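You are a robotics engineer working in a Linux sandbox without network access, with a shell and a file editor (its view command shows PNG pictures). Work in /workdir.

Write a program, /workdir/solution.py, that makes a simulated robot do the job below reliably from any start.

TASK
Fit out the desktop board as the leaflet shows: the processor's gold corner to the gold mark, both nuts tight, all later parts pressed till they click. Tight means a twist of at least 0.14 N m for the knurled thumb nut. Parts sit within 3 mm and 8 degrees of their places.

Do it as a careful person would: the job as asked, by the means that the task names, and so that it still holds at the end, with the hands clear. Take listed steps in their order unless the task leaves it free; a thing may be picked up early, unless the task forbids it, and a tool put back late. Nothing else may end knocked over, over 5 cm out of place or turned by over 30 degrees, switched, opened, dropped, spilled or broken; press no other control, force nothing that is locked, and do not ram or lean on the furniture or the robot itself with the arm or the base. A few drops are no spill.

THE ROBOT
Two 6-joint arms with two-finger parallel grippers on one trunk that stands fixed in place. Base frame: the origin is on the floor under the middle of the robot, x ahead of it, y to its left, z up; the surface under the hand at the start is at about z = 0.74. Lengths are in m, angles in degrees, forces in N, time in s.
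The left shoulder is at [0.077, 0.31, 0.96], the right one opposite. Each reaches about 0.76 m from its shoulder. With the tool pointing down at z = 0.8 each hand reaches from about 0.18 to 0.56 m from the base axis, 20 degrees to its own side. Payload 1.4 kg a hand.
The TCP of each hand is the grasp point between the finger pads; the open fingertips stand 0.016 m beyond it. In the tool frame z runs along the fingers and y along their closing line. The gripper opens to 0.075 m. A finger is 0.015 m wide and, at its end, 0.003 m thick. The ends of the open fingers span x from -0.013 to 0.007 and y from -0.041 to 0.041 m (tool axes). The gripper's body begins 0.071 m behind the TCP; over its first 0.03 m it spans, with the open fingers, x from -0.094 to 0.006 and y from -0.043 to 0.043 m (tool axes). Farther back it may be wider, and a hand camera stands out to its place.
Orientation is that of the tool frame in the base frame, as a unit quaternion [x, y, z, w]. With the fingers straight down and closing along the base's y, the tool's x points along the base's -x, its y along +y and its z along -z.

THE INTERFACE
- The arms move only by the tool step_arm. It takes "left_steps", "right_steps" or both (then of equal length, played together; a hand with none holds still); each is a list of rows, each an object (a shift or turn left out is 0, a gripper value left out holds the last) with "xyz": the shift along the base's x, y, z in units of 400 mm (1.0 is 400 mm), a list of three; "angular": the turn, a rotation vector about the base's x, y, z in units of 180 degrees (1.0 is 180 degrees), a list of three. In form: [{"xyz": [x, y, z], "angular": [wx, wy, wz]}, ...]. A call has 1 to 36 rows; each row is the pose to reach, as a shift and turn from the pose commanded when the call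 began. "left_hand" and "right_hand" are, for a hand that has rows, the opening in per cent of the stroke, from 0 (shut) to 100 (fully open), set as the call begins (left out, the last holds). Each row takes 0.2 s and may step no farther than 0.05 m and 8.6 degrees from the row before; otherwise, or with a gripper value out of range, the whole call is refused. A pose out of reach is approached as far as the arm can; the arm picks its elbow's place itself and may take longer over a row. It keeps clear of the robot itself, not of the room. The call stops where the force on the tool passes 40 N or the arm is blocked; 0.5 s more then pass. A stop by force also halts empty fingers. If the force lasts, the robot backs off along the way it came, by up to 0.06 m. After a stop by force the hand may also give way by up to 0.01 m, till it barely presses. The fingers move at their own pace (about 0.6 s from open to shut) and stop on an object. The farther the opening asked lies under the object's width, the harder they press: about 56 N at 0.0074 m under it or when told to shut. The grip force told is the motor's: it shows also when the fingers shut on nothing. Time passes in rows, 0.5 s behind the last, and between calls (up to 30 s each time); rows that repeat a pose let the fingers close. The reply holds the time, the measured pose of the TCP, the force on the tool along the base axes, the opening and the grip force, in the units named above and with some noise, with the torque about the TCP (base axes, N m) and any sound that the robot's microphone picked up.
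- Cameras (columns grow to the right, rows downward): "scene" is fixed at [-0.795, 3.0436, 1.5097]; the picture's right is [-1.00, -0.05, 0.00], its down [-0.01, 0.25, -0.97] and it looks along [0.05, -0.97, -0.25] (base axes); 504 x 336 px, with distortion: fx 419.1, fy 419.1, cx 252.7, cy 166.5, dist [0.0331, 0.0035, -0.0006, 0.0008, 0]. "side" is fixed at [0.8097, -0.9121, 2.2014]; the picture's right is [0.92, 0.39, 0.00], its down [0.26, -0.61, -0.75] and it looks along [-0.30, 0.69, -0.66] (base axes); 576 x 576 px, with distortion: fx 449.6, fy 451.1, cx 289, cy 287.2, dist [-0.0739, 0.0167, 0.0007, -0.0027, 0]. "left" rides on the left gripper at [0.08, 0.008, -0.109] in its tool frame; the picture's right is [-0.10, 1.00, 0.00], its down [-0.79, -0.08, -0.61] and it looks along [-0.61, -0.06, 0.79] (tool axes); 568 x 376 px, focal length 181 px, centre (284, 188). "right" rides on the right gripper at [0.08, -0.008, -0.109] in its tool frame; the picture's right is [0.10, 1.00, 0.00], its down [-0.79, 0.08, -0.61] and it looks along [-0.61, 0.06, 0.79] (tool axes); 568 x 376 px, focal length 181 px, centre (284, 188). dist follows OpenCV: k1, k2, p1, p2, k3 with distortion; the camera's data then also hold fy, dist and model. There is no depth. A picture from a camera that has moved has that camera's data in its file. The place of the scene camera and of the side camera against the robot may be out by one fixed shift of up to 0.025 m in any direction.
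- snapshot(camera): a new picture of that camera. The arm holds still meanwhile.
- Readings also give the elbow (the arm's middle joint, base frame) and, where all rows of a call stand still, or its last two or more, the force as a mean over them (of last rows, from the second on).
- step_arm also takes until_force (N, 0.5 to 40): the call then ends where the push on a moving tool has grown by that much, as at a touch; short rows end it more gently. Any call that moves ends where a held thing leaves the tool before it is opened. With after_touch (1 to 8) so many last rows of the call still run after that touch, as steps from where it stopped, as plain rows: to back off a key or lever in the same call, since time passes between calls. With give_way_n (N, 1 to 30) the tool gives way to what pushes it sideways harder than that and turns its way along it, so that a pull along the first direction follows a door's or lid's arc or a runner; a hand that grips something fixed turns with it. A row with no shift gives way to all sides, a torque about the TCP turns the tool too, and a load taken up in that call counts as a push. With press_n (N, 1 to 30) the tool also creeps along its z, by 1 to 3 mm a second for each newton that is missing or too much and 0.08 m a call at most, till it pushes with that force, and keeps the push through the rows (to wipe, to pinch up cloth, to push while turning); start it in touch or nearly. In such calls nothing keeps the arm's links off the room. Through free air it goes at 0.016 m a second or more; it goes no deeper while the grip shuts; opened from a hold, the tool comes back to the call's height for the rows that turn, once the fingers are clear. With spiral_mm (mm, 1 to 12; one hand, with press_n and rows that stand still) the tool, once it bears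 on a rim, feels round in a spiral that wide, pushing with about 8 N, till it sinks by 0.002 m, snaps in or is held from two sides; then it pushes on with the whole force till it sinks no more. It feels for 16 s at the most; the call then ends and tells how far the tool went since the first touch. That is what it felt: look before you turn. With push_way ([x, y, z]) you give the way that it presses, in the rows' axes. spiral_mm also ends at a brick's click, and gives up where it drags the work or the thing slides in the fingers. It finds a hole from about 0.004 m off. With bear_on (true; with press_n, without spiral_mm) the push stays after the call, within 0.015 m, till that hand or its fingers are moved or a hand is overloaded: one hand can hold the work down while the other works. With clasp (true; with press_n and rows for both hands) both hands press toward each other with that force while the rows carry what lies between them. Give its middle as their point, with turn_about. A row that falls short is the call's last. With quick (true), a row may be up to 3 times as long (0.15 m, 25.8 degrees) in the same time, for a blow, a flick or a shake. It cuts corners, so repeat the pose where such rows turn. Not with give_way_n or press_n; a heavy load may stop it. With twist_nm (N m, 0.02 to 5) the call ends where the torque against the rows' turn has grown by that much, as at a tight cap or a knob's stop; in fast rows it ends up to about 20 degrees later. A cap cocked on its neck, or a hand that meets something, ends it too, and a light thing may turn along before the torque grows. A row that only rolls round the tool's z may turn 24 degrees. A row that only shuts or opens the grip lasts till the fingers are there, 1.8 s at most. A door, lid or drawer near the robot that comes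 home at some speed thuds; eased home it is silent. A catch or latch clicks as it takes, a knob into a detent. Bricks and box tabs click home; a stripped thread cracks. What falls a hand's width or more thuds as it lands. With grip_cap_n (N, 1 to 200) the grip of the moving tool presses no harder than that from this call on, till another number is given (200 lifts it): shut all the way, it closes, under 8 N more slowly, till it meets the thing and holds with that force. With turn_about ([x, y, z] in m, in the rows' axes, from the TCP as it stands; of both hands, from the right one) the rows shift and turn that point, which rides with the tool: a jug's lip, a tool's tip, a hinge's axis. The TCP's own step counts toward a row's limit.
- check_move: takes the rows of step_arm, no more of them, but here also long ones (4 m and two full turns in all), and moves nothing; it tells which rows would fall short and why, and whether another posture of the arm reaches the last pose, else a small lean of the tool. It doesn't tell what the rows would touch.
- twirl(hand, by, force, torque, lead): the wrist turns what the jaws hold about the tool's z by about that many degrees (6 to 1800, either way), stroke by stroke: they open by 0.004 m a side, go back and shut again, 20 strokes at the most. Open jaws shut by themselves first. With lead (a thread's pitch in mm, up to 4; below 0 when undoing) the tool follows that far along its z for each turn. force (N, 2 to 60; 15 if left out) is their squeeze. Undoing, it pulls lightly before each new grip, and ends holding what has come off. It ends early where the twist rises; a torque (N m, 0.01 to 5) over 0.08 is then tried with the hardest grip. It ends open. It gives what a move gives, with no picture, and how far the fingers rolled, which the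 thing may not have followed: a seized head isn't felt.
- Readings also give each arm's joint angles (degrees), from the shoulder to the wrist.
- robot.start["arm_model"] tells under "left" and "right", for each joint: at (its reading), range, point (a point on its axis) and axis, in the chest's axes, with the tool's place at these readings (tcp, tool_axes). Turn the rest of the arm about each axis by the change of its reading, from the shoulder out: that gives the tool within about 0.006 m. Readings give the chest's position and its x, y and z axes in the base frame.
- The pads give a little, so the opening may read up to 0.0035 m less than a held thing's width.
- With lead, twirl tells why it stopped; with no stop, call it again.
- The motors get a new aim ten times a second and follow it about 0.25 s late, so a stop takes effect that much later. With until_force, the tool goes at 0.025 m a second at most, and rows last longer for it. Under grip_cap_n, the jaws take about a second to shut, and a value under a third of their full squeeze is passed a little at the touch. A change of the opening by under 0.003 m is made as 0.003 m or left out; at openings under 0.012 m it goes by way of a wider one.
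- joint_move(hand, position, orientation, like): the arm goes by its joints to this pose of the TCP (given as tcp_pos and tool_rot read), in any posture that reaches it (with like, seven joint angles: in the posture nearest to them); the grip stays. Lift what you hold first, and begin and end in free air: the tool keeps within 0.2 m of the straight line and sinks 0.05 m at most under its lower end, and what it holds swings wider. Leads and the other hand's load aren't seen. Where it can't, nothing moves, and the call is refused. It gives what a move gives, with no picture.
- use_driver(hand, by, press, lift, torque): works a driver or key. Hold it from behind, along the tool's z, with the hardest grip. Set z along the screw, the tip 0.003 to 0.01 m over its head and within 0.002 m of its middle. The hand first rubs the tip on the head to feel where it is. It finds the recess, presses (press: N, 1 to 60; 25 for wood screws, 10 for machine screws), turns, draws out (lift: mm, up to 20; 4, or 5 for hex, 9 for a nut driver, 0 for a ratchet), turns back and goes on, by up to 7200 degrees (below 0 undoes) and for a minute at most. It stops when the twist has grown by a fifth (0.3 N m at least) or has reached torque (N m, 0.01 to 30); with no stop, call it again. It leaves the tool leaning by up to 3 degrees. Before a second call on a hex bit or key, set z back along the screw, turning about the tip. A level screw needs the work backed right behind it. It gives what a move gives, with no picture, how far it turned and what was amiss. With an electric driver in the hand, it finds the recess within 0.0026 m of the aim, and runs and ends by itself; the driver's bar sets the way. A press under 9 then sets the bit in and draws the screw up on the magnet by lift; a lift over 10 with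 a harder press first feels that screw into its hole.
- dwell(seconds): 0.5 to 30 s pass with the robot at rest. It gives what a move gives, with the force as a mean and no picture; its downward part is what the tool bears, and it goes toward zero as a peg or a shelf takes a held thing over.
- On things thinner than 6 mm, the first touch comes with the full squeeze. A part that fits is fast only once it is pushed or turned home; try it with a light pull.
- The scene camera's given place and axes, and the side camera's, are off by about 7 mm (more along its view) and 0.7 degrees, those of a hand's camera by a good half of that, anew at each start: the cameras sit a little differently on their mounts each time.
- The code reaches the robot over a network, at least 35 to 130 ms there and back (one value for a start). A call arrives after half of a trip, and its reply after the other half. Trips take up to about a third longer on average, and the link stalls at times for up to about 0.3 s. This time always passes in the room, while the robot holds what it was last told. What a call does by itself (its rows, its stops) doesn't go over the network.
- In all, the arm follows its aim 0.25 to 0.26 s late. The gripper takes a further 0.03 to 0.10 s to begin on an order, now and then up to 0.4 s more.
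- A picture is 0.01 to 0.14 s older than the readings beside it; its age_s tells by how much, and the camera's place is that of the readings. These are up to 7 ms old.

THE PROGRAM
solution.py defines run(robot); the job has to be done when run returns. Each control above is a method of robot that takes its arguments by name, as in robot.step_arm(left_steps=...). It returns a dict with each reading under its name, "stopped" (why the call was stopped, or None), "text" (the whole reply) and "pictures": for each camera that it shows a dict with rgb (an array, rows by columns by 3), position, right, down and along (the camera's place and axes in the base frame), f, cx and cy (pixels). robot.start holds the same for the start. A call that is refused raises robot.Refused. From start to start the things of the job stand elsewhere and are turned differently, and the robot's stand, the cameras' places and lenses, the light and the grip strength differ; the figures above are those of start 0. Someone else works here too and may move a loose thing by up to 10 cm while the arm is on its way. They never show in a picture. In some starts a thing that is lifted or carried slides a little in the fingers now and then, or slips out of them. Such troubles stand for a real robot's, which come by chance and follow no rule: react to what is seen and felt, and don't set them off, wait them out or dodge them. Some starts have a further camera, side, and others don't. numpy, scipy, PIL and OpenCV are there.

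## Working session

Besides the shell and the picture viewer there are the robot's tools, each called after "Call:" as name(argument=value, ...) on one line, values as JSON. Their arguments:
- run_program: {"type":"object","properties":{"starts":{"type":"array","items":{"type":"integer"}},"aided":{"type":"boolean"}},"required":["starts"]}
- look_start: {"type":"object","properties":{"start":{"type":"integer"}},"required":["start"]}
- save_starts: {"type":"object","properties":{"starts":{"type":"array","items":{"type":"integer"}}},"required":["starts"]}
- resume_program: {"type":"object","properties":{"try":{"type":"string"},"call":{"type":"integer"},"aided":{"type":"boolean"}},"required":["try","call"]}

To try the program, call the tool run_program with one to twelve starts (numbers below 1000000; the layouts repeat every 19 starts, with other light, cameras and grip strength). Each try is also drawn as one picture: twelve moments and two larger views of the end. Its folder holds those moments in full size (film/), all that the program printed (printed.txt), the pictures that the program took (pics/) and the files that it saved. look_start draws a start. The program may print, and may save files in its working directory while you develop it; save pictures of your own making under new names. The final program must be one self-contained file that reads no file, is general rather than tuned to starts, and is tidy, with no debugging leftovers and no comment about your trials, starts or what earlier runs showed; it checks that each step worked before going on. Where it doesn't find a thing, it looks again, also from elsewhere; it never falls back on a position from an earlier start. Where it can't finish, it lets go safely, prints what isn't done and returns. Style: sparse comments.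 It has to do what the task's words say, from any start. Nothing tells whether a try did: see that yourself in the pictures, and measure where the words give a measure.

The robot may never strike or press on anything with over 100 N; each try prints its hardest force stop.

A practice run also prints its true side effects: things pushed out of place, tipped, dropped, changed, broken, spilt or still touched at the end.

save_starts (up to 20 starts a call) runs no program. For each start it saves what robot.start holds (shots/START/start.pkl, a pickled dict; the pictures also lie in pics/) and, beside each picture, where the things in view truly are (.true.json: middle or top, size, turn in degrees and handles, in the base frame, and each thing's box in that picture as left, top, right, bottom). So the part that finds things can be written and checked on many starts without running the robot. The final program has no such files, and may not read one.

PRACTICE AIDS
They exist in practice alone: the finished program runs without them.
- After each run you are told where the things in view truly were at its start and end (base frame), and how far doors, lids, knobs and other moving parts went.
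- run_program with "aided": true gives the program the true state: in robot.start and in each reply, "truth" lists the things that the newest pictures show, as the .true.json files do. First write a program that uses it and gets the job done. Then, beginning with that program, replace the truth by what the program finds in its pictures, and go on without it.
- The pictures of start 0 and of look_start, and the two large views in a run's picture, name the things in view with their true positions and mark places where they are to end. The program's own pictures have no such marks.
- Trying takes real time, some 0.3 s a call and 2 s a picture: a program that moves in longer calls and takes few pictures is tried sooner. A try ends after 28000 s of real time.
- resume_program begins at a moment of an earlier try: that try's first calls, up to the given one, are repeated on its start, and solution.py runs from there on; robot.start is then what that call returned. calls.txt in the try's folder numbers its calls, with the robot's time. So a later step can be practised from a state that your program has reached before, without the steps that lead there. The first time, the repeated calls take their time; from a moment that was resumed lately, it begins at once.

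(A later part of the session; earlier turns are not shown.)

View /workdir/runs/002_start1/pics/000_side.png

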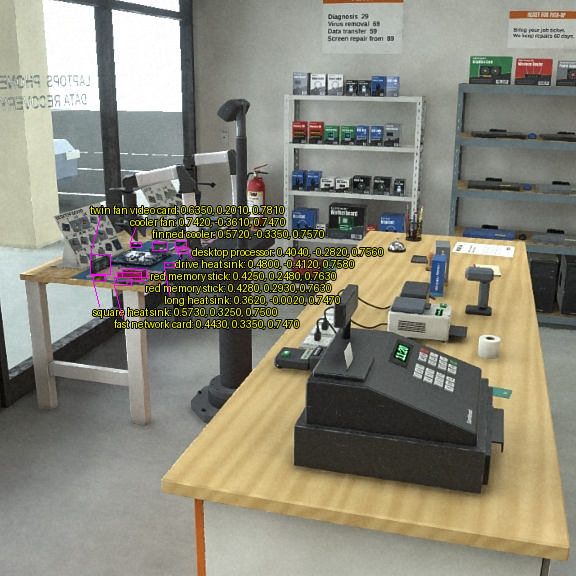

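```bash
cd /workdir && cat > tab.py <<'E'
import json,glob,pickle
for s in range(19):
    th={}
    for f in glob.glob(f'shots/{s}/pics/*.true.json'):
        for t in json.load(open(f))['things']:
            th[(t['name'],tuple(t['centre']))]=t
    d=pickle.load(open(f'shots/{s}/start.pkl','rb'))
    print('==',s,list(d['pictures']),d['left_tcp_pos'],d['right_tcp_pos'],d['chest position'])
    for k in sorted(th):
        t=th[k]; print('   ',t['name'],t['centre'],t['size'],t['yaw'],t['tilt'],t['foot_top_z'],{a:b for a,b in t.items() if a not in('name','centre','size','yaw','tilt','foot_top_z','box')} or '')
E
python3 tab.py
```

```text
== 0 ['scene', 'right', 'left', 'side'] [0.2643, 0.4536, 0.9926] [0.3126, -0.1174, 0.9727] [-0.0, -0.0001, 0.9598]
    cooler fan [0.595, -0.271, 0.747] [0.058, 0.058, 0.015] 56.0 0 [0.74, 0.755] 
    desktop processor [0.407, -0.19, 0.756] [0.04, 0.04, 0.007] -89.0 0 [0.753, 0.76] 
    drive heat sink [0.493, -0.314, 0.758] [0.08, 0.022, 0.011] -89.0 0 [0.753, 0.764] 
    fast network card [0.44, 0.233, 0.75] [0.069, 0.016, 0.054] -141.0 90 [0.738, 0.762] 
    finned cooler [0.392, -0.056, 0.757] [0.132, 0.062, 0.034] -97.0 0 [0.74, 0.774] 
    knurled thumb nut [0.62, -0.183, 0.752] [0.02, 0.02, 0.024] -167.0 0 [0.74, 0.764] 
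    knurled thumb nut [0.735, -0.017, 0.752] [0.02, 0.02, 0.024] -45.0 0 [0.74, 0.764] 
    long heat sink [0.376, 0.062, 0.747] [0.056, 0.014, 0.024] 50.0 90 [0.74, 0.754] 
    long heat sink [0.702, -0.184, 0.747] [0.056, 0.014, 0.024] 73.0 90 [0.74, 0.754] 
    red memory stick [0.435, 0.355, 0.763] [0.007, 0.133, 0.034] -91.0 0 [0.746, 0.78] 
    red memory stick [0.435, 0.401, 0.763] [0.007, 0.133, 0.034] -91.0 0 [0.746, 0.78] 
    socket frame [0.417, -0.317, 0.757] [0.058, 0.074, 0.008] -89.0 0 [0.753, 0.761] 
    square heat sink [0.712, 0.308, 0.747] [0.036, 0.036, 0.015] 173.0 0 [0.74, 0.755] 
    stick drive [0.488, -0.204, 0.755] [0.08, 0.022, 0.004] -89.0 0 [0.753, 0.757] 
    twin fan video card [0.647, 0.318, 0.781] [0.147, 0.017, 0.07] -91.0 0 [0.746, 0.816] 
    wireless module [0.422, 0.147, 0.747] [0.03, 0.009, 0.032] 1.0 90 [0.74, 0.753] 
== 1 ['scene', 'right', 'left', 'side'] [0.2888, 0.4166, 0.9978] [0.3051, -0.2496, 1.0145] [-0.0, 0.0001, 0.9599]
    cooler fan [0.742, -0.361, 0.747] [0.058, 0.058, 0.015] 123.0 0 [0.74, 0.755] 
    desktop processor [0.404, -0.282, 0.756] [0.04, 0.04, 0.007] -93.0 0 [0.753, 0.76] 
    drive heat sink [0.48, -0.412, 0.758] [0.08, 0.022, 0.011] -93.0 0 [0.753, 0.764] 
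    fast network card [0.443, 0.335, 0.747] [0.069, 0.016, 0.054] -175.0 102 [0.729, 0.765] 
    finned cooler [0.572, -0.335, 0.757] [0.132, 0.062, 0.034] -87.0 0 [0.74, 0.774] 
    knurled thumb nut [0.363, -0.155, 0.752] [0.02, 0.02, 0.024] -63.0 0 [0.74, 0.764] 
    knurled thumb nut [0.698, -0.263, 0.752] [0.02, 0.02, 0.024] -160.0 0 [0.74, 0.764] 
    long heat sink [0.362, -0.002, 0.747] [0.056, 0.014, 0.024] -30.0 90 [0.74, 0.754] 
    long heat sink [0.585, -0.241, 0.747] [0.056, 0.014, 0.024] 30.0 90 [0.74, 0.754] 
    red memory stick [0.425, 0.248, 0.763] [0.007, 0.133, 0.034] -93.0 0 [0.746, 0.78] 
    red memory stick [0.428, 0.293, 0.763] [0.007, 0.133, 0.034] -93.0 0 [0.746, 0.78] 
    socket frame [0.404, -0.409, 0.757] [0.058, 0.074, 0.008] -93.0 0 [0.753, 0.761] 
    square heat sink [0.573, 0.325, 0.75] [0.036, 0.036, 0.015] 84.0 9 [0.74, 0.761] 
    stick drive [0.483, -0.302, 0.755] [0.08, 0.022, 0.004] -93.0 0 [0.753, 0.757] 
    twin fan video card [0.635, 0.201, 0.781] [0.147, 0.017, 0.07] -93.0 0 [0.746, 0.816] 
    wireless module [0.353, -0.077, 0.744] [0.03, 0.009, 0.032] -29.0 90 [0.74, 0.749] 
== 2 ['scene', 'right', 'left', 'side'] [0.2669, 0.0617, 1.0024] [0.3124, -0.2409, 0.9989] [0.0002, -0.0002, 0.9601]
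    cooler fan [0.778, -0.393, 0.747] [0.058, 0.058, 0.015] -141.0 0 [0.74, 0.755] 
    desktop processor [0.405, -0.244, 0.756] [0.04, 0.04, 0.007] -87.0 0 [0.753, 0.76] 
    drive heat sink [0.495, -0.365, 0.758] [0.08, 0.022, 0.011] -87.0 0 [0.753, 0.764] 
    fast network card [0.47, 0.263, 0.753] [0.069, 0.016, 0.054] -13.0 90 [0.745, 0.761] 
    finned cooler [0.639, -0.194, 0.757] [0.132, 0.062, 0.034] 88.0 0 [0.74, 0.774] 
    knurled thumb nut [0.603, -0.347, 0.752] [0.02, 0.02, 0.024] 35.0 0 [0.74, 0.764] 
    knurled thumb nut [0.666, 0.084, 0.752] [0.02, 0.02, 0.024] 16.0 0 [0.74, 0.764] 
    long heat sink [0.282, 0.268, 0.747] [0.056, 0.014, 0.024] 92.0 90 [0.74, 0.754] 
    long heat sink [0.637, -0.406, 0.747] [0.056, 0.014, 0.024] 20.0 90 [0.74, 0.754] 
    red memory stick [0.397, 0.346, 0.763] [0.007, 0.133, 0.034] -89.0 0 [0.746, 0.78] 
    red memory stick [0.398, 0.3, 0.763] [0.007, 0.133, 0.034] -89.0 0 [0.746, 0.78] 
    socket frame [0.419, -0.37, 0.757] [0.058, 0.074, 0.008] -87.0 0 [0.753, 0.761] 
    square heat sink [0.609, 0.147, 0.75] [0.036, 0.036, 0.015] -164.0 7 [0.74, 0.761] 
    stick drive [0.486, -0.256, 0.755] [0.08, 0.022, 0.004] -87.0 0 [0.753, 0.757] 
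    twin fan video card [0.611, 0.271, 0.781] [0.147, 0.017, 0.07] -89.0 0 [0.746, 0.816] 
    wireless module [0.321, 0.066, 0.744] [0.03, 0.009, 0.032] -88.0 90 [0.74, 0.749] 
== 3 ['scene', 'right', 'left', 'side'] [0.2618, 0.0716, 0.9945] [0.3422, -0.1973, 0.9717] [-0.0001, 0.0002, 0.96]
    cooler fan [0.683, -0.307, 0.747] [0.058, 0.058, 0.015] -86.0 0 [0.74, 0.755] 
    desktop processor [0.337, -0.31, 0.756] [0.04, 0.04, 0.007] -89.0 0 [0.753, 0.76] 
    drive heat sink [0.422, -0.435, 0.758] [0.08, 0.022, 0.011] -89.0 0 [0.753, 0.764] 
    fast network card [0.326, 0.056, 0.745] [0.069, 0.016, 0.054] -162.0 90 [0.733, 0.757] 
    finned cooler [0.541, -0.313, 0.757] [0.132, 0.062, 0.034] -93.0 0 [0.74, 0.774] 
    knurled thumb nut [0.613, -0.233, 0.752] [0.02, 0.02, 0.024] 138.0 0 [0.74, 0.764] 
    knurled thumb nut [0.713, -0.474, 0.752] [0.02, 0.02, 0.024] -158.0 0 [0.74, 0.764] 
    long heat sink [0.336, -0.034, 0.747] [0.056, 0.014, 0.024] 72.0 90 [0.74, 0.754] 
    long heat sink [0.519, -0.443, 0.747] [0.056, 0.014, 0.024] 168.0 90 [0.74, 0.754] 
    red memory stick [0.385, 0.255, 0.763] [0.007, 0.133, 0.034] -91.0 0 [0.746, 0.78] 
    red memory stick [0.386, 0.301, 0.763] [0.007, 0.133, 0.034] -91.0 0 [0.746, 0.78] 
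    security module [0.296, 0.108, 0.746] [0.018, 0.008, 0.024] 150.0 71 [0.738, 0.754] 
    socket frame [0.346, -0.437, 0.757] [0.058, 0.074, 0.008] -89.0 0 [0.753, 0.761] 
    stick drive [0.417, -0.325, 0.755] [0.08, 0.022, 0.004] -89.0 0 [0.753, 0.757] 
    twin fan video card [0.597, 0.219, 0.781] [0.147, 0.017, 0.07] -91.0 0 [0.746, 0.816] 
    wireless module [0.462, 0.12, 0.749] [0.03, 0.009, 0.032] -34.0 90 [0.745, 0.754] 
== 4 ['scene', 'right', 'left', 'side'] [0.3166, 0.1126, 0.9724] [0.3503, -0.2433, 0.9718] [-0.0003, -0.0003, 0.9599]
    clock cell [0.542, 0.179, 0.755] [0.019, 0.003, 0.019] -90.0 0 [0.745, 0.764] 
    cooler fan [0.607, -0.365, 0.747] [0.058, 0.058, 0.015] 58.0 0 [0.74, 0.755] 
    desktop processor [0.328, -0.268, 0.756] [0.04, 0.04, 0.007] -91.0 0 [0.753, 0.76] 
    drive heat sink [0.41, -0.394, 0.758] [0.08, 0.022, 0.011] -91.0 0 [0.753, 0.764] 
    fast network card [0.321, 0.142, 0.745] [0.069, 0.016, 0.054] -165.0 90 [0.733, 0.757] 
    finned cooler [0.517, -0.298, 0.757] [0.132, 0.062, 0.034] -89.0 0 [0.74, 0.774] 
    knurled thumb nut [0.361, -0.086, 0.752] [0.02, 0.02, 0.024] 55.0 0 [0.74, 0.764] 
    knurled thumb nut [0.429, -0.184, 0.752] [0.02, 0.02, 0.024] -23.0 0 [0.74, 0.764] 
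    long heat sink [0.29, 0.264, 0.75] [0.056, 0.014, 0.024] -82.0 103 [0.74, 0.759] 
    long heat sink [0.634, -0.234, 0.747] [0.056, 0.014, 0.024] 174.0 90 [0.74, 0.754] 
    red memory stick [0.388, 0.295, 0.763] [0.007, 0.133, 0.034] -90.0 0 [0.746, 0.78] 
    red memory stick [0.388, 0.341, 0.763] [0.007, 0.133, 0.034] -90.0 0 [0.746, 0.78] 
    socket frame [0.334, -0.395, 0.757] [0.058, 0.074, 0.008] -91.0 0 [0.753, 0.761] 
    square heat sink [0.497, 0.352, 0.752] [0.036, 0.036, 0.015] -13.0 0 [0.745, 0.76] 
    stick drive [0.408, -0.284, 0.755] [0.08, 0.022, 0.004] -91.0 0 [0.753, 0.757] 
    twin fan video card [0.601, 0.261, 0.781] [0.147, 0.017, 0.07] -90.0 0 [0.746, 0.816] 
== 5 ['scene', 'right', 'left', 'side'] [0.313, 0.1128, 0.9733] [0.3403, -0.1976, 0.9716] [0.0002, -0.0, 0.9601]
    cooler fan [0.656, -0.292, 0.747] [0.058, 0.058, 0.015] 92.0 0 [0.74, 0.755] 
    desktop processor [0.42, -0.32, 0.756] [0.04, 0.04, 0.007] -103.0 0 [0.753, 0.76] 
    drive heat sink [0.472, -0.461, 0.758] [0.08, 0.022, 0.011] -103.0 0 [0.753, 0.764] 
    fast network card [0.365, -0.031, 0.745] [0.069, 0.016, 0.054] 127.0 90 [0.733, 0.757] 
    finned cooler [0.59, -0.433, 0.757] [0.132, 0.062, 0.034] 91.0 0 [0.74, 0.774] 
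    knurled thumb nut [0.509, -0.238, 0.752] [0.02, 0.02, 0.024] -97.0 0 [0.74, 0.764] 
    knurled thumb nut [0.641, -0.228, 0.752] [0.02, 0.02, 0.024] 175.0 0 [0.74, 0.764] 
    long heat sink [0.349, 0.17, 0.752] [0.056, 0.014, 0.024] 102.0 90 [0.745, 0.759] 
    long heat sink [0.73, -0.439, 0.747] [0.056, 0.014, 0.024] -24.0 90 [0.74, 0.754] 
    red memory stick [0.434, 0.248, 0.763] [0.007, 0.133, 0.034] -95.0 0 [0.746, 0.78] 
    red memory stick [0.438, 0.294, 0.763] [0.007, 0.133, 0.034] -95.0 0 [0.746, 0.78] 
    socket frame [0.398, -0.445, 0.757] [0.058, 0.074, 0.008] -103.0 0 [0.753, 0.761] 
    square heat sink [0.602, 0.283, 0.752] [0.036, 0.036, 0.015] -18.0 0 [0.745, 0.76] 
    stick drive [0.495, -0.353, 0.755] [0.08, 0.022, 0.004] -103.0 0 [0.753, 0.757] 
    twin fan video card [0.643, 0.197, 0.781] [0.147, 0.017, 0.07] -95.0 0 [0.746, 0.816] 
    wireless module [0.529, 0.22, 0.749] [0.03, 0.009, 0.032] 138.0 90 [0.745, 0.754] 
== 6 ['scene', 'right', 'left', 'side'] [0.3171, 0.0974, 0.973] [0.2866, -0.1695, 1.0299] [-0.0001, 0.0, 0.96]
    clock cell [0.542, 0.129, 0.755] [0.019, 0.003, 0.019] -90.0 0 [0.745, 0.764] 
    cooler fan [0.518, -0.364, 0.747] [0.058, 0.058, 0.015] 105.0 0 [0.74, 0.755] 
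    desktop processor [0.345, -0.293, 0.756] [0.04, 0.04, 0.007] -90.0 0 [0.753, 0.76] 
    drive heat sink [0.428, -0.419, 0.758] [0.08, 0.022, 0.011] -90.0 0 [0.753, 0.764] 
    fast network card [0.417, 0.15, 0.75] [0.069, 0.016, 0.054] 174.0 90 [0.738, 0.762] 
    finned cooler [0.325, -0.126, 0.757] [0.132, 0.062, 0.034] 84.0 0 [0.74, 0.774] 
    knurled thumb nut [0.575, -0.282, 0.752] [0.02, 0.02, 0.024] 156.0 0 [0.74, 0.764] 
    knurled thumb nut [0.651, -0.232, 0.752] [0.02, 0.02, 0.024] -140.0 0 [0.74, 0.764] 
    long heat sink [0.289, 0.153, 0.75] [0.056, 0.014, 0.024] 24.0 87 [0.74, 0.761] 
    long heat sink [0.641, -0.305, 0.747] [0.056, 0.014, 0.024] -134.0 90 [0.74, 0.754] 
    red memory stick [0.388, 0.245, 0.763] [0.007, 0.133, 0.034] -90.0 0 [0.746, 0.78] 
    red memory stick [0.388, 0.291, 0.763] [0.007, 0.133, 0.034] -90.0 0 [0.746, 0.78] 
    socket frame [0.352, -0.42, 0.757] [0.058, 0.074, 0.008] -90.0 0 [0.753, 0.761] 
    square heat sink [0.661, 0.24, 0.747] [0.036, 0.036, 0.015] 16.0 0 [0.74, 0.755] 
    stick drive [0.425, -0.309, 0.755] [0.08, 0.022, 0.004] -90.0 0 [0.753, 0.757] 
    twin fan video card [0.601, 0.211, 0.781] [0.147, 0.017, 0.07] -90.0 0 [0.746, 0.816] 
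== 7 ['scene', 'right', 'left', 'side'] [0.2695, -0.0258, 0.9748] [0.2735, -0.2843, 1.0081] [0.0, 0.0001, 0.96]
    cooler fan [0.721, -0.413, 0.747] [0.058, 0.058, 0.015] 39.0 0 [0.74, 0.755] 
    desktop processor [0.346, -0.358, 0.756] [0.04, 0.04, 0.007] -92.0 0 [0.753, 0.76] 
    drive heat sink [0.424, -0.487, 0.758] [0.08, 0.022, 0.011] -92.0 0 [0.753, 0.764] 
    fast network card [0.448, 0.165, 0.75] [0.069, 0.016, 0.054] 8.0 90 [0.738, 0.762] 
    finned cooler [0.516, -0.372, 0.757] [0.132, 0.062, 0.034] -85.0 0 [0.74, 0.774] 
    knurled thumb nut [0.292, -0.268, 0.752] [0.02, 0.02, 0.024] 49.0 0 [0.74, 0.764] 
    knurled thumb nut [0.558, -0.483, 0.752] [0.02, 0.02, 0.024] -72.0 0 [0.74, 0.764] 
    long heat sink [0.33, -0.019, 0.747] [0.056, 0.014, 0.024] 40.0 90 [0.74, 0.754] 
    long heat sink [0.59, -0.363, 0.747] [0.056, 0.014, 0.024] 108.0 90 [0.74, 0.754] 
    red memory stick [0.383, 0.247, 0.763] [0.007, 0.133, 0.034] -88.0 0 [0.746, 0.78] 
    red memory stick [0.385, 0.201, 0.763] [0.007, 0.133, 0.034] -88.0 0 [0.746, 0.78] 
    socket frame [0.348, -0.485, 0.757] [0.058, 0.074, 0.008] -92.0 0 [0.753, 0.761] 
    square heat sink [0.518, 0.276, 0.752] [0.036, 0.036, 0.015] 29.0 0 [0.745, 0.76] 
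    stick drive [0.426, -0.377, 0.755] [0.08, 0.022, 0.004] -92.0 0 [0.753, 0.757] 
    twin fan video card [0.598, 0.175, 0.781] [0.147, 0.017, 0.07] -88.0 0 [0.746, 0.816] 
    wireless module [0.32, -0.133, 0.744] [0.03, 0.009, 0.032] 144.0 90 [0.74, 0.749] 
== 8 ['scene', 'right', 'left', 'side'] [0.3114, 0.1216, 0.9939] [0.3151, -0.1044, 0.9727] [0.0, 0.0, 0.9601]
    cooler fan [0.623, -0.277, 0.747] [0.058, 0.058, 0.015] 28.0 0 [0.74, 0.755] 
    desktop processor [0.324, -0.253, 0.756] [0.04, 0.04, 0.007] -84.0 0 [0.753, 0.76] 
    drive heat sink [0.42, -0.37, 0.758] [0.08, 0.022, 0.011] -84.0 0 [0.753, 0.764] 
    fast network card [0.401, 0.151, 0.748] [0.069, 0.016, 0.054] 60.0 91 [0.732, 0.764] 
    finned cooler [0.536, -0.275, 0.757] [0.132, 0.062, 0.034] -92.0 0 [0.74, 0.774] 
    knurled thumb nut [0.686, -0.194, 0.752] [0.02, 0.02, 0.024] 50.0 0 [0.74, 0.764] 
    knurled thumb nut [0.69, -0.238, 0.752] [0.02, 0.02, 0.024] -10.0 0 [0.74, 0.764] 
    long heat sink [0.326, 0.063, 0.747] [0.056, 0.014, 0.024] -1.0 90 [0.74, 0.754] 
    long heat sink [0.566, -0.425, 0.747] [0.056, 0.014, 0.024] 40.0 90 [0.74, 0.754] 
    red memory stick [0.388, 0.295, 0.763] [0.007, 0.133, 0.034] -90.0 0 [0.746, 0.78] 
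    red memory stick [0.388, 0.341, 0.763] [0.007, 0.133, 0.034] -90.0 0 [0.746, 0.78] 
    socket frame [0.344, -0.379, 0.757] [0.058, 0.074, 0.008] -84.0 0 [0.753, 0.761] 
    square heat sink [0.556, 0.361, 0.752] [0.036, 0.036, 0.015] 0.0 0 [0.745, 0.76] 
    stick drive [0.405, -0.261, 0.755] [0.08, 0.022, 0.004] -84.0 0 [0.753, 0.757] 
    twin fan video card [0.601, 0.261, 0.781] [0.147, 0.017, 0.07] -90.0 0 [0.746, 0.816] 
    wireless module [0.421, 0.391, 0.744] [0.03, 0.009, 0.032] -159.0 90 [0.74, 0.749] 
== 9 ['scene', 'right', 'left', 'side'] [0.2946, 0.4054, 0.9714] [0.3557, -0.2584, 0.972] [0.0002, -0.0002, 0.9598]
    cooler fan [0.787, -0.34, 0.747] [0.058, 0.058, 0.015] 28.0 0 [0.74, 0.755] 
    desktop processor [0.345, -0.293, 0.756] [0.04, 0.04, 0.007] -90.0 0 [0.753, 0.76] 
    drive heat sink [0.428, -0.419, 0.758] [0.08, 0.022, 0.011] -90.0 0 [0.753, 0.764] 
    fast network card [0.429, 0.11, 0.749] [0.069, 0.016, 0.054] 124.0 90 [0.735, 0.763] 
    finned cooler [0.556, -0.312, 0.757] [0.132, 0.062, 0.034] -99.0 0 [0.74, 0.774] 
    knurled thumb nut [0.31, -0.12, 0.752] [0.02, 0.02, 0.024] -12.0 0 [0.74, 0.764] 
    knurled thumb nut [0.647, -0.42, 0.752] [0.02, 0.02, 0.024] -10.0 0 [0.74, 0.764] 
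    long heat sink [0.631, 0.1, 0.751] [0.056, 0.014, 0.024] 41.0 97 [0.74, 0.763] 
    long heat sink [0.683, -0.311, 0.747] [0.056, 0.014, 0.024] 107.0 90 [0.74, 0.754] 
    red memory stick [0.406, 0.241, 0.763] [0.007, 0.133, 0.034] -90.0 0 [0.746, 0.78] 
    red memory stick [0.406, 0.287, 0.763] [0.007, 0.133, 0.034] -90.0 0 [0.746, 0.78] 
    socket frame [0.352, -0.42, 0.757] [0.058, 0.074, 0.008] -90.0 0 [0.753, 0.761] 
    square heat sink [0.559, 0.171, 0.752] [0.036, 0.036, 0.015] -173.0 0 [0.745, 0.76] 
    stick drive [0.425, -0.309, 0.755] [0.08, 0.022, 0.004] -90.0 0 [0.753, 0.757] 
    twin fan video card [0.619, 0.21, 0.781] [0.147, 0.017, 0.07] -90.0 0 [0.746, 0.816] 
    wireless module [0.357, -0.021, 0.744] [0.03, 0.009, 0.032] 34.0 90 [0.74, 0.749] 
== 10 ['scene', 'right', 'left', 'side'] [0.2932, 0.4099, 1.006] [0.3043, -0.2512, 0.9717] [-0.0, -0.0, 0.9601]
    cooler fan [0.62, -0.386, 0.747] [0.058, 0.058, 0.015] 134.0 0 [0.74, 0.755] 
    desktop processor [0.326, -0.299, 0.756] [0.04, 0.04, 0.007] -85.0 0 [0.753, 0.76] 
    drive heat sink [0.419, -0.418, 0.758] [0.08, 0.022, 0.011] -85.0 0 [0.753, 0.764] 
    fast network card [0.625, 0.092, 0.745] [0.069, 0.016, 0.054] -152.0 90 [0.733, 0.757] 
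    finned cooler [0.52, -0.363, 0.757] [0.132, 0.062, 0.034] -90.0 0 [0.74, 0.774] 
    knurled thumb nut [0.298, -0.117, 0.752] [0.02, 0.02, 0.024] 42.0 0 [0.74, 0.764] 
    knurled thumb nut [0.786, -0.314, 0.752] [0.02, 0.02, 0.024] -78.0 0 [0.74, 0.764] 
    long heat sink [0.349, -0.073, 0.747] [0.056, 0.014, 0.024] -71.0 90 [0.74, 0.754] 
    long heat sink [0.561, -0.483, 0.747] [0.056, 0.014, 0.024] 77.0 90 [0.74, 0.754] 
    red memory stick [0.388, 0.245, 0.763] [0.007, 0.133, 0.034] -90.0 0 [0.746, 0.78] 
    red memory stick [0.388, 0.291, 0.763] [0.007, 0.133, 0.034] -90.0 0 [0.746, 0.78] 
    socket frame [0.343, -0.425, 0.757] [0.058, 0.074, 0.008] -85.0 0 [0.753, 0.761] 
    square heat sink [0.686, 0.27, 0.747] [0.036, 0.036, 0.015] 61.0 0 [0.74, 0.755] 
    stick drive [0.407, -0.308, 0.755] [0.08, 0.022, 0.004] -85.0 0 [0.753, 0.757] 
    twin fan video card [0.6, 0.212, 0.781] [0.147, 0.017, 0.07] -90.0 0 [0.746, 0.816] 
    wireless module [0.317, -0.005, 0.744] [0.03, 0.009, 0.032] 101.0 90 [0.74, 0.749] 
== 11 ['scene', 'right', 'left', 'side'] [0.2787, 0.4363, 0.9692] [0.2439, -0.4851, 0.9701] [0.0001, -0.0, 0.9599]
    cooler fan [0.787, -0.341, 0.747] [0.058, 0.058, 0.015] 80.0 0 [0.74, 0.755] 
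    desktop processor [0.445, -0.26, 0.756] [0.04, 0.04, 0.007] -95.0 0 [0.753, 0.76] 
    drive heat sink [0.517, -0.393, 0.758] [0.08, 0.022, 0.011] -95.0 0 [0.753, 0.764] 
    fast network card [0.532, 0.15, 0.748] [0.069, 0.016, 0.054] 141.0 90 [0.733, 0.764] 
    finned cooler [0.63, -0.323, 0.757] [0.132, 0.062, 0.034] -79.0 0 [0.74, 0.774] 
    knurled thumb nut [0.421, 0.001, 0.752] [0.02, 0.02, 0.024] -137.0 0 [0.74, 0.764] 
    knurled thumb nut [0.704, -0.344, 0.752] [0.02, 0.02, 0.024] 133.0 0 [0.74, 0.764] 
    long heat sink [0.381, 0.265, 0.747] [0.056, 0.014, 0.024] -114.0 90 [0.74, 0.754] 
    long heat sink [0.618, -0.446, 0.747] [0.056, 0.014, 0.024] -163.0 90 [0.74, 0.754] 
    red memory stick [0.488, 0.295, 0.763] [0.007, 0.133, 0.034] -90.0 0 [0.746, 0.78] 
    red memory stick [0.488, 0.341, 0.763] [0.007, 0.133, 0.034] -90.0 0 [0.746, 0.78] 
    socket frame [0.442, -0.387, 0.757] [0.058, 0.074, 0.008] -95.0 0 [0.753, 0.761] 
    square heat sink [0.428, 0.09, 0.747] [0.036, 0.036, 0.015] -81.0 0 [0.74, 0.755] 
    stick drive [0.524, -0.283, 0.755] [0.08, 0.022, 0.004] -95.0 0 [0.753, 0.757] 
    twin fan video card [0.701, 0.261, 0.781] [0.147, 0.017, 0.07] -90.0 0 [0.746, 0.816] 
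    wireless module [0.602, 0.126, 0.749] [0.03, 0.009, 0.032] 77.0 78 [0.739, 0.759] 
== 12 ['scene', 'right', 'left', 'side'] [0.2987, 0.1437, 0.9725] [0.3063, -0.1291, 1.0082] [-0.0001, 0.0, 0.9599]
    cooler fan [0.534, -0.41, 0.747] [0.058, 0.058, 0.015] -166.0 0 [0.74, 0.755] 
    desktop processor [0.345, -0.243, 0.756] [0.04, 0.04, 0.007] -90.0 0 [0.753, 0.76] 
    drive heat sink [0.428, -0.369, 0.758] [0.08, 0.022, 0.011] -90.0 0 [0.753, 0.764] 
    fast network card [0.439, 0.132, 0.751] [0.069, 0.016, 0.054] 107.0 90 [0.74, 0.761] 
    finned cooler [0.553, -0.256, 0.757] [0.132, 0.062, 0.034] 89.0 0 [0.74, 0.774] 
    knurled thumb nut [0.342, -0.125, 0.752] [0.02, 0.02, 0.024] 31.0 0 [0.74, 0.764] 
    knurled thumb nut [0.651, 0.093, 0.752] [0.02, 0.02, 0.024] -99.0 0 [0.74, 0.764] 
    long heat sink [0.286, 0.083, 0.747] [0.056, 0.014, 0.024] -85.0 90 [0.74, 0.754] 
    long heat sink [0.633, -0.248, 0.747] [0.056, 0.014, 0.024] 44.0 90 [0.74, 0.754] 
    red memory stick [0.388, 0.295, 0.763] [0.007, 0.133, 0.034] -90.0 0 [0.746, 0.78] 
    red memory stick [0.388, 0.341, 0.763] [0.007, 0.133, 0.034] -90.0 0 [0.746, 0.78] 
    socket frame [0.352, -0.37, 0.757] [0.058, 0.074, 0.008] -90.0 0 [0.753, 0.761] 
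    square heat sink [0.501, 0.342, 0.752] [0.036, 0.036, 0.015] 41.0 0 [0.745, 0.76] 
    stick drive [0.425, -0.259, 0.755] [0.08, 0.022, 0.004] -90.0 0 [0.753, 0.757] 
    twin fan video card [0.601, 0.261, 0.781] [0.147, 0.017, 0.07] -90.0 0 [0.746, 0.816] 
    wireless module [0.698, 0.249, 0.744] [0.03, 0.009, 0.032] 90.0 90 [0.74, 0.749] 
== 13 ['scene', 'right', 'left', 'side'] [0.2903, 0.4215, 0.9688] [0.3575, -0.2725, 0.9727] [0.0, -0.0002, 0.96]
    clock cell [0.592, 0.129, 0.755] [0.019, 0.003, 0.019] -90.0 0 [0.745, 0.764] 
    cooler fan [0.718, -0.366, 0.747] [0.058, 0.058, 0.015] 2.0 0 [0.74, 0.755] 
    desktop processor [0.371, -0.316, 0.756] [0.04, 0.04, 0.007] -89.0 0 [0.753, 0.76] 
    drive heat sink [0.456, -0.441, 0.758] [0.08, 0.022, 0.011] -89.0 0 [0.753, 0.764] 
    fast network card [0.437, 0.082, 0.747] [0.069, 0.016, 0.054] 178.0 85 [0.733, 0.762] 
    finned cooler [0.559, -0.34, 0.757] [0.132, 0.062, 0.034] -68.0 0 [0.74, 0.774] 
    knurled thumb nut [0.4, -0.154, 0.752] [0.02, 0.02, 0.024] -123.0 0 [0.74, 0.764] 
    knurled thumb nut [0.693, -0.289, 0.752] [0.02, 0.02, 0.024] 83.0 0 [0.74, 0.764] 
    long heat sink [0.602, 0.085, 0.747] [0.056, 0.014, 0.024] 4.0 90 [0.74, 0.754] 
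    long heat sink [0.666, -0.479, 0.747] [0.056, 0.014, 0.024] 81.0 90 [0.74, 0.754] 
    red memory stick [0.438, 0.245, 0.763] [0.007, 0.133, 0.034] -90.0 0 [0.746, 0.78] 
    red memory stick [0.438, 0.291, 0.763] [0.007, 0.133, 0.034] -90.0 0 [0.746, 0.78] 
    socket frame [0.38, -0.443, 0.757] [0.058, 0.074, 0.008] -89.0 0 [0.753, 0.761] 
    square heat sink [0.561, 0.327, 0.751] [0.036, 0.036, 0.015] 11.0 10 [0.74, 0.762] 
    stick drive [0.451, -0.331, 0.755] [0.08, 0.022, 0.004] -89.0 0 [0.753, 0.757] 
    twin fan video card [0.651, 0.211, 0.781] [0.147, 0.017, 0.07] -90.0 0 [0.746, 0.816] 
== 14 ['scene', 'right', 'left', 'side'] [0.2879, 0.4263, 0.9696] [0.3405, -0.199, 0.9726] [-0.0001, 0.0002, 0.9599]
    clock cell [0.566, 0.14, 0.755] [0.019, 0.003, 0.019] -89.0 0 [0.745, 0.764] 
    cooler fan [0.621, -0.468, 0.747] [0.058, 0.058, 0.015] 29.0 0 [0.74, 0.755] 
    desktop processor [0.348, -0.312, 0.756] [0.04, 0.04, 0.007] -92.0 0 [0.753, 0.76] 
    drive heat sink [0.428, -0.44, 0.758] [0.08, 0.022, 0.011] -92.0 0 [0.753, 0.764] 
    fast network card [0.398, 0.12, 0.751] [0.069, 0.016, 0.054] -163.0 78 [0.736, 0.766] 
    finned cooler [0.52, -0.351, 0.757] [0.132, 0.062, 0.034] -91.0 0 [0.74, 0.774] 
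    knurled thumb nut [0.647, -0.234, 0.752] [0.02, 0.02, 0.024] 174.0 0 [0.74, 0.764] 
    knurled thumb nut [0.653, -0.169, 0.752] [0.02, 0.02, 0.024] -148.0 0 [0.74, 0.764] 
    long heat sink [0.52, 0.338, 0.75] [0.056, 0.014, 0.024] 45.0 81 [0.737, 0.763] 
    long heat sink [0.769, -0.34, 0.747] [0.056, 0.014, 0.024] 132.0 90 [0.74, 0.754] 
    red memory stick [0.41, 0.3, 0.763] [0.007, 0.133, 0.034] -89.0 0 [0.746, 0.78] 
    red memory stick [0.411, 0.254, 0.763] [0.007, 0.133, 0.034] -89.0 0 [0.746, 0.78] 
    socket frame [0.352, -0.439, 0.757] [0.058, 0.074, 0.008] -92.0 0 [0.753, 0.761] 
    square heat sink [0.649, 0.072, 0.75] [0.036, 0.036, 0.015] 29.0 7 [0.74, 0.759] 
    stick drive [0.428, -0.33, 0.755] [0.08, 0.022, 0.004] -92.0 0 [0.753, 0.757] 
    twin fan video card [0.623, 0.223, 0.781] [0.147, 0.017, 0.07] -89.0 0 [0.746, 0.816] 
== 15 ['scene', 'right', 'left', 'side'] [0.3221, 0.0956, 0.9729] [0.252, -0.4789, 1.0161] [-0.0003, 0.0, 0.9601]
    cooler fan [0.613, -0.428, 0.747] [0.058, 0.058, 0.015] -174.0 0 [0.74, 0.755] 
    desktop processor [0.397, -0.342, 0.756] [0.04, 0.04, 0.007] -91.0 0 [0.753, 0.76] 
    drive heat sink [0.478, -0.469, 0.758] [0.08, 0.022, 0.011] -91.0 0 [0.753, 0.764] 
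    fast network card [0.505, 0.118, 0.751] [0.069, 0.016, 0.054] -142.0 81 [0.738, 0.764] 
    finned cooler [0.604, -0.304, 0.757] [0.132, 0.062, 0.034] -79.0 0 [0.74, 0.774] 
    knurled thumb nut [0.68, -0.327, 0.752] [0.02, 0.02, 0.024] 172.0 0 [0.74, 0.764] 
    knurled thumb nut [0.704, -0.079, 0.752] [0.02, 0.02, 0.024] 113.0 0 [0.74, 0.764] 
    long heat sink [0.39, -0.113, 0.747] [0.056, 0.014, 0.024] -79.0 90 [0.74, 0.754] 
    long heat sink [0.783, 0.232, 0.747] [0.056, 0.014, 0.024] -34.0 90 [0.74, 0.754] 
    red memory stick [0.438, 0.245, 0.763] [0.007, 0.133, 0.034] -90.0 0 [0.746, 0.78] 
    red memory stick [0.438, 0.291, 0.763] [0.007, 0.133, 0.034] -90.0 0 [0.746, 0.78] 
    socket frame [0.402, -0.469, 0.757] [0.058, 0.074, 0.008] -91.0 0 [0.753, 0.761] 
    square heat sink [0.557, 0.282, 0.752] [0.036, 0.036, 0.015] -20.0 0 [0.745, 0.76] 
    stick drive [0.477, -0.359, 0.755] [0.08, 0.022, 0.004] -91.0 0 [0.753, 0.757] 
    twin fan video card [0.65, 0.212, 0.781] [0.147, 0.017, 0.07] -90.0 0 [0.746, 0.816] 
    wireless module [0.481, 0.336, 0.747] [0.03, 0.009, 0.032] -16.0 79 [0.739, 0.754] 
== 16 ['scene', 'right', 'left', 'side'] [0.2572, 0.4688, 1.0191] [0.2694, -0.4552, 1.0156] [0.0001, -0.0, 0.96]
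    cooler fan [0.723, -0.344, 0.747] [0.058, 0.058, 0.015] -117.0 0 [0.74, 0.755] 
    desktop processor [0.366, -0.218, 0.756] [0.04, 0.04, 0.007] -89.0 0 [0.753, 0.76] 
    drive heat sink [0.45, -0.343, 0.758] [0.08, 0.022, 0.011] -89.0 0 [0.753, 0.764] 
    fast network card [0.364, 0.163, 0.747] [0.069, 0.016, 0.054] 97.0 90 [0.733, 0.762] 
    finned cooler [0.638, -0.205, 0.757] [0.132, 0.062, 0.034] -114.0 0 [0.74, 0.774] 
    knurled thumb nut [0.461, -0.12, 0.752] [0.02, 0.02, 0.024] 130.0 0 [0.74, 0.764] 
    knurled thumb nut [0.705, -0.079, 0.752] [0.02, 0.02, 0.024] -44.0 0 [0.74, 0.764] 
    long heat sink [0.406, 0.274, 0.752] [0.056, 0.014, 0.024] 87.0 90 [0.745, 0.759] 
    long heat sink [0.534, -0.304, 0.747] [0.056, 0.014, 0.024] 1.0 90 [0.74, 0.754] 
    red memory stick [0.419, 0.378, 0.763] [0.007, 0.133, 0.034] -86.0 0 [0.746, 0.78] 
    red memory stick [0.422, 0.332, 0.763] [0.007, 0.133, 0.034] -86.0 0 [0.746, 0.78] 
    socket frame [0.374, -0.345, 0.757] [0.058, 0.074, 0.008] -89.0 0 [0.753, 0.761] 
    square heat sink [0.574, 0.389, 0.752] [0.036, 0.036, 0.015] 36.0 0 [0.745, 0.76] 
    stick drive [0.446, -0.233, 0.755] [0.08, 0.022, 0.004] -89.0 0 [0.753, 0.757] 
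    twin fan video card [0.636, 0.312, 0.781] [0.147, 0.017, 0.07] -86.0 0 [0.746, 0.816] 
    wireless module [0.441, 0.227, 0.751] [0.03, 0.009, 0.032] -19.0 95 [0.745, 0.757] 
== 17 ['scene', 'right', 'left', 'side'] [0.3036, 0.3888, 0.9693] [0.2943, -0.2619, 0.9716] [-0.0002, -0.0001, 0.9599]
    cooler fan [0.733, -0.416, 0.747] [0.058, 0.058, 0.015] 78.0 0 [0.74, 0.755] 
    desktop processor [0.401, -0.369, 0.756] [0.04, 0.04, 0.007] -91.0 0 [0.753, 0.76] 
    drive heat sink [0.483, -0.496, 0.758] [0.08, 0.022, 0.011] -91.0 0 [0.753, 0.764] 
    fast network card [0.598, 0.17, 0.75] [0.069, 0.016, 0.054] -92.0 90 [0.738, 0.762] 
    finned cooler [0.572, -0.387, 0.757] [0.132, 0.062, 0.034] -87.0 0 [0.74, 0.774] 
    knurled thumb nut [0.397, -0.05, 0.752] [0.02, 0.02, 0.024] -81.0 0 [0.74, 0.764] 
    knurled thumb nut [0.569, -0.288, 0.752] [0.02, 0.02, 0.024] 13.0 0 [0.74, 0.764] 
    long heat sink [0.675, -0.529, 0.747] [0.056, 0.014, 0.024] -91.0 90 [0.74, 0.754] 
    long heat sink [0.702, -0.055, 0.749] [0.056, 0.014, 0.024] -89.0 79 [0.74, 0.758] 
    red memory stick [0.438, 0.231, 0.763] [0.007, 0.133, 0.034] -87.0 0 [0.746, 0.78] 
    red memory stick [0.44, 0.185, 0.763] [0.007, 0.133, 0.034] -87.0 0 [0.746, 0.78] 
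    socket frame [0.407, -0.496, 0.757] [0.058, 0.074, 0.008] -91.0 0 [0.753, 0.761] 
    square heat sink [0.557, 0.041, 0.752] [0.036, 0.036, 0.015] 90.0 2 [0.744, 0.76] 
    stick drive [0.481, -0.386, 0.755] [0.08, 0.022, 0.004] -91.0 0 [0.753, 0.757] 
    twin fan video card [0.654, 0.161, 0.781] [0.147, 0.017, 0.07] -87.0 0 [0.746, 0.816] 
    wireless module [0.348, 0.117, 0.747] [0.03, 0.009, 0.032] 87.0 78 [0.739, 0.755] 
== 18 ['scene', 'right', 'left', 'side'] [0.2903, 0.4207, 0.9707] [0.3477, -0.2869, 0.972] [0.0002, 0.0001, 0.96]
    cooler fan [0.646, -0.466, 0.747] [0.058, 0.058, 0.015] -157.0 0 [0.74, 0.755] 
    desktop processor [0.382, -0.316, 0.756] [0.04, 0.04, 0.007] -89.0 0 [0.753, 0.76] 
    drive heat sink [0.467, -0.44, 0.758] [0.08, 0.022, 0.011] -89.0 0 [0.753, 0.764] 
    fast network card [0.373, -0.089, 0.745] [0.069, 0.016, 0.054] -113.0 90 [0.733, 0.757] 
    finned cooler [0.765, -0.46, 0.757] [0.132, 0.062, 0.034] 68.0 0 [0.74, 0.774] 
    knurled thumb nut [0.547, -0.292, 0.752] [0.02, 0.02, 0.024] 28.0 0 [0.74, 0.764] 
    knurled thumb nut [0.651, -0.27, 0.752] [0.02, 0.02, 0.024] -3.0 0 [0.74, 0.764] 
    long heat sink [0.623, -0.381, 0.747] [0.056, 0.014, 0.024] 164.0 90 [0.74, 0.754] 
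    long heat sink [0.753, 0.216, 0.747] [0.056, 0.014, 0.024] 128.0 90 [0.74, 0.754] 
    red memory stick [0.438, 0.245, 0.763] [0.007, 0.133, 0.034] -90.0 0 [0.746, 0.78] 
    red memory stick [0.438, 0.291, 0.763] [0.007, 0.133, 0.034] -90.0 0 [0.746, 0.78] 
    socket frame [0.391, -0.443, 0.757] [0.058, 0.074, 0.008] -89.0 0 [0.753, 0.761] 
    square heat sink [0.537, 0.283, 0.752] [0.036, 0.036, 0.015] 177.0 0 [0.745, 0.76] 
    stick drive [0.462, -0.33, 0.755] [0.08, 0.022, 0.004] -89.0 0 [0.753, 0.757] 
    twin fan video card [0.651, 0.211, 0.781] [0.147, 0.017, 0.07] -90.0 0 [0.746, 0.816] 
    wireless module [0.545, 0.105, 0.75] [0.03, 0.009, 0.032] -30.0 102 [0.74, 0.759] 
```

```bash
cd /workdir && mkdir -p v && cat > vw.py <<'E'
import sys,cv2,numpy as np
def up(path,out,k=2,box=None):
    im=cv2.imread(path)
    if box: im=im[box[1]:box[3],box[0]:box[2]]
    cv2.imwrite(out,cv2.resize(im,None,fx=k,fy=k,interpolation=cv2.INTER_CUBIC))
if __name__=='__main__':
    a=sys.argv
    up(a[1],a[2],float(a[3]) if len(a)>3 else 2,[int(x) for x in a[4:8]] if len(a)>4 else None)
E
python3 vw.py shots/0/pics/000_side.png v/a.png 4 200 300 480 576; python3 vw.py shots/0/pics/000_right.png v/b.png 2.5;python3 vw.py shots/2/pics/000_left.png v/c.png 2.5
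```

```text
(no output)
```

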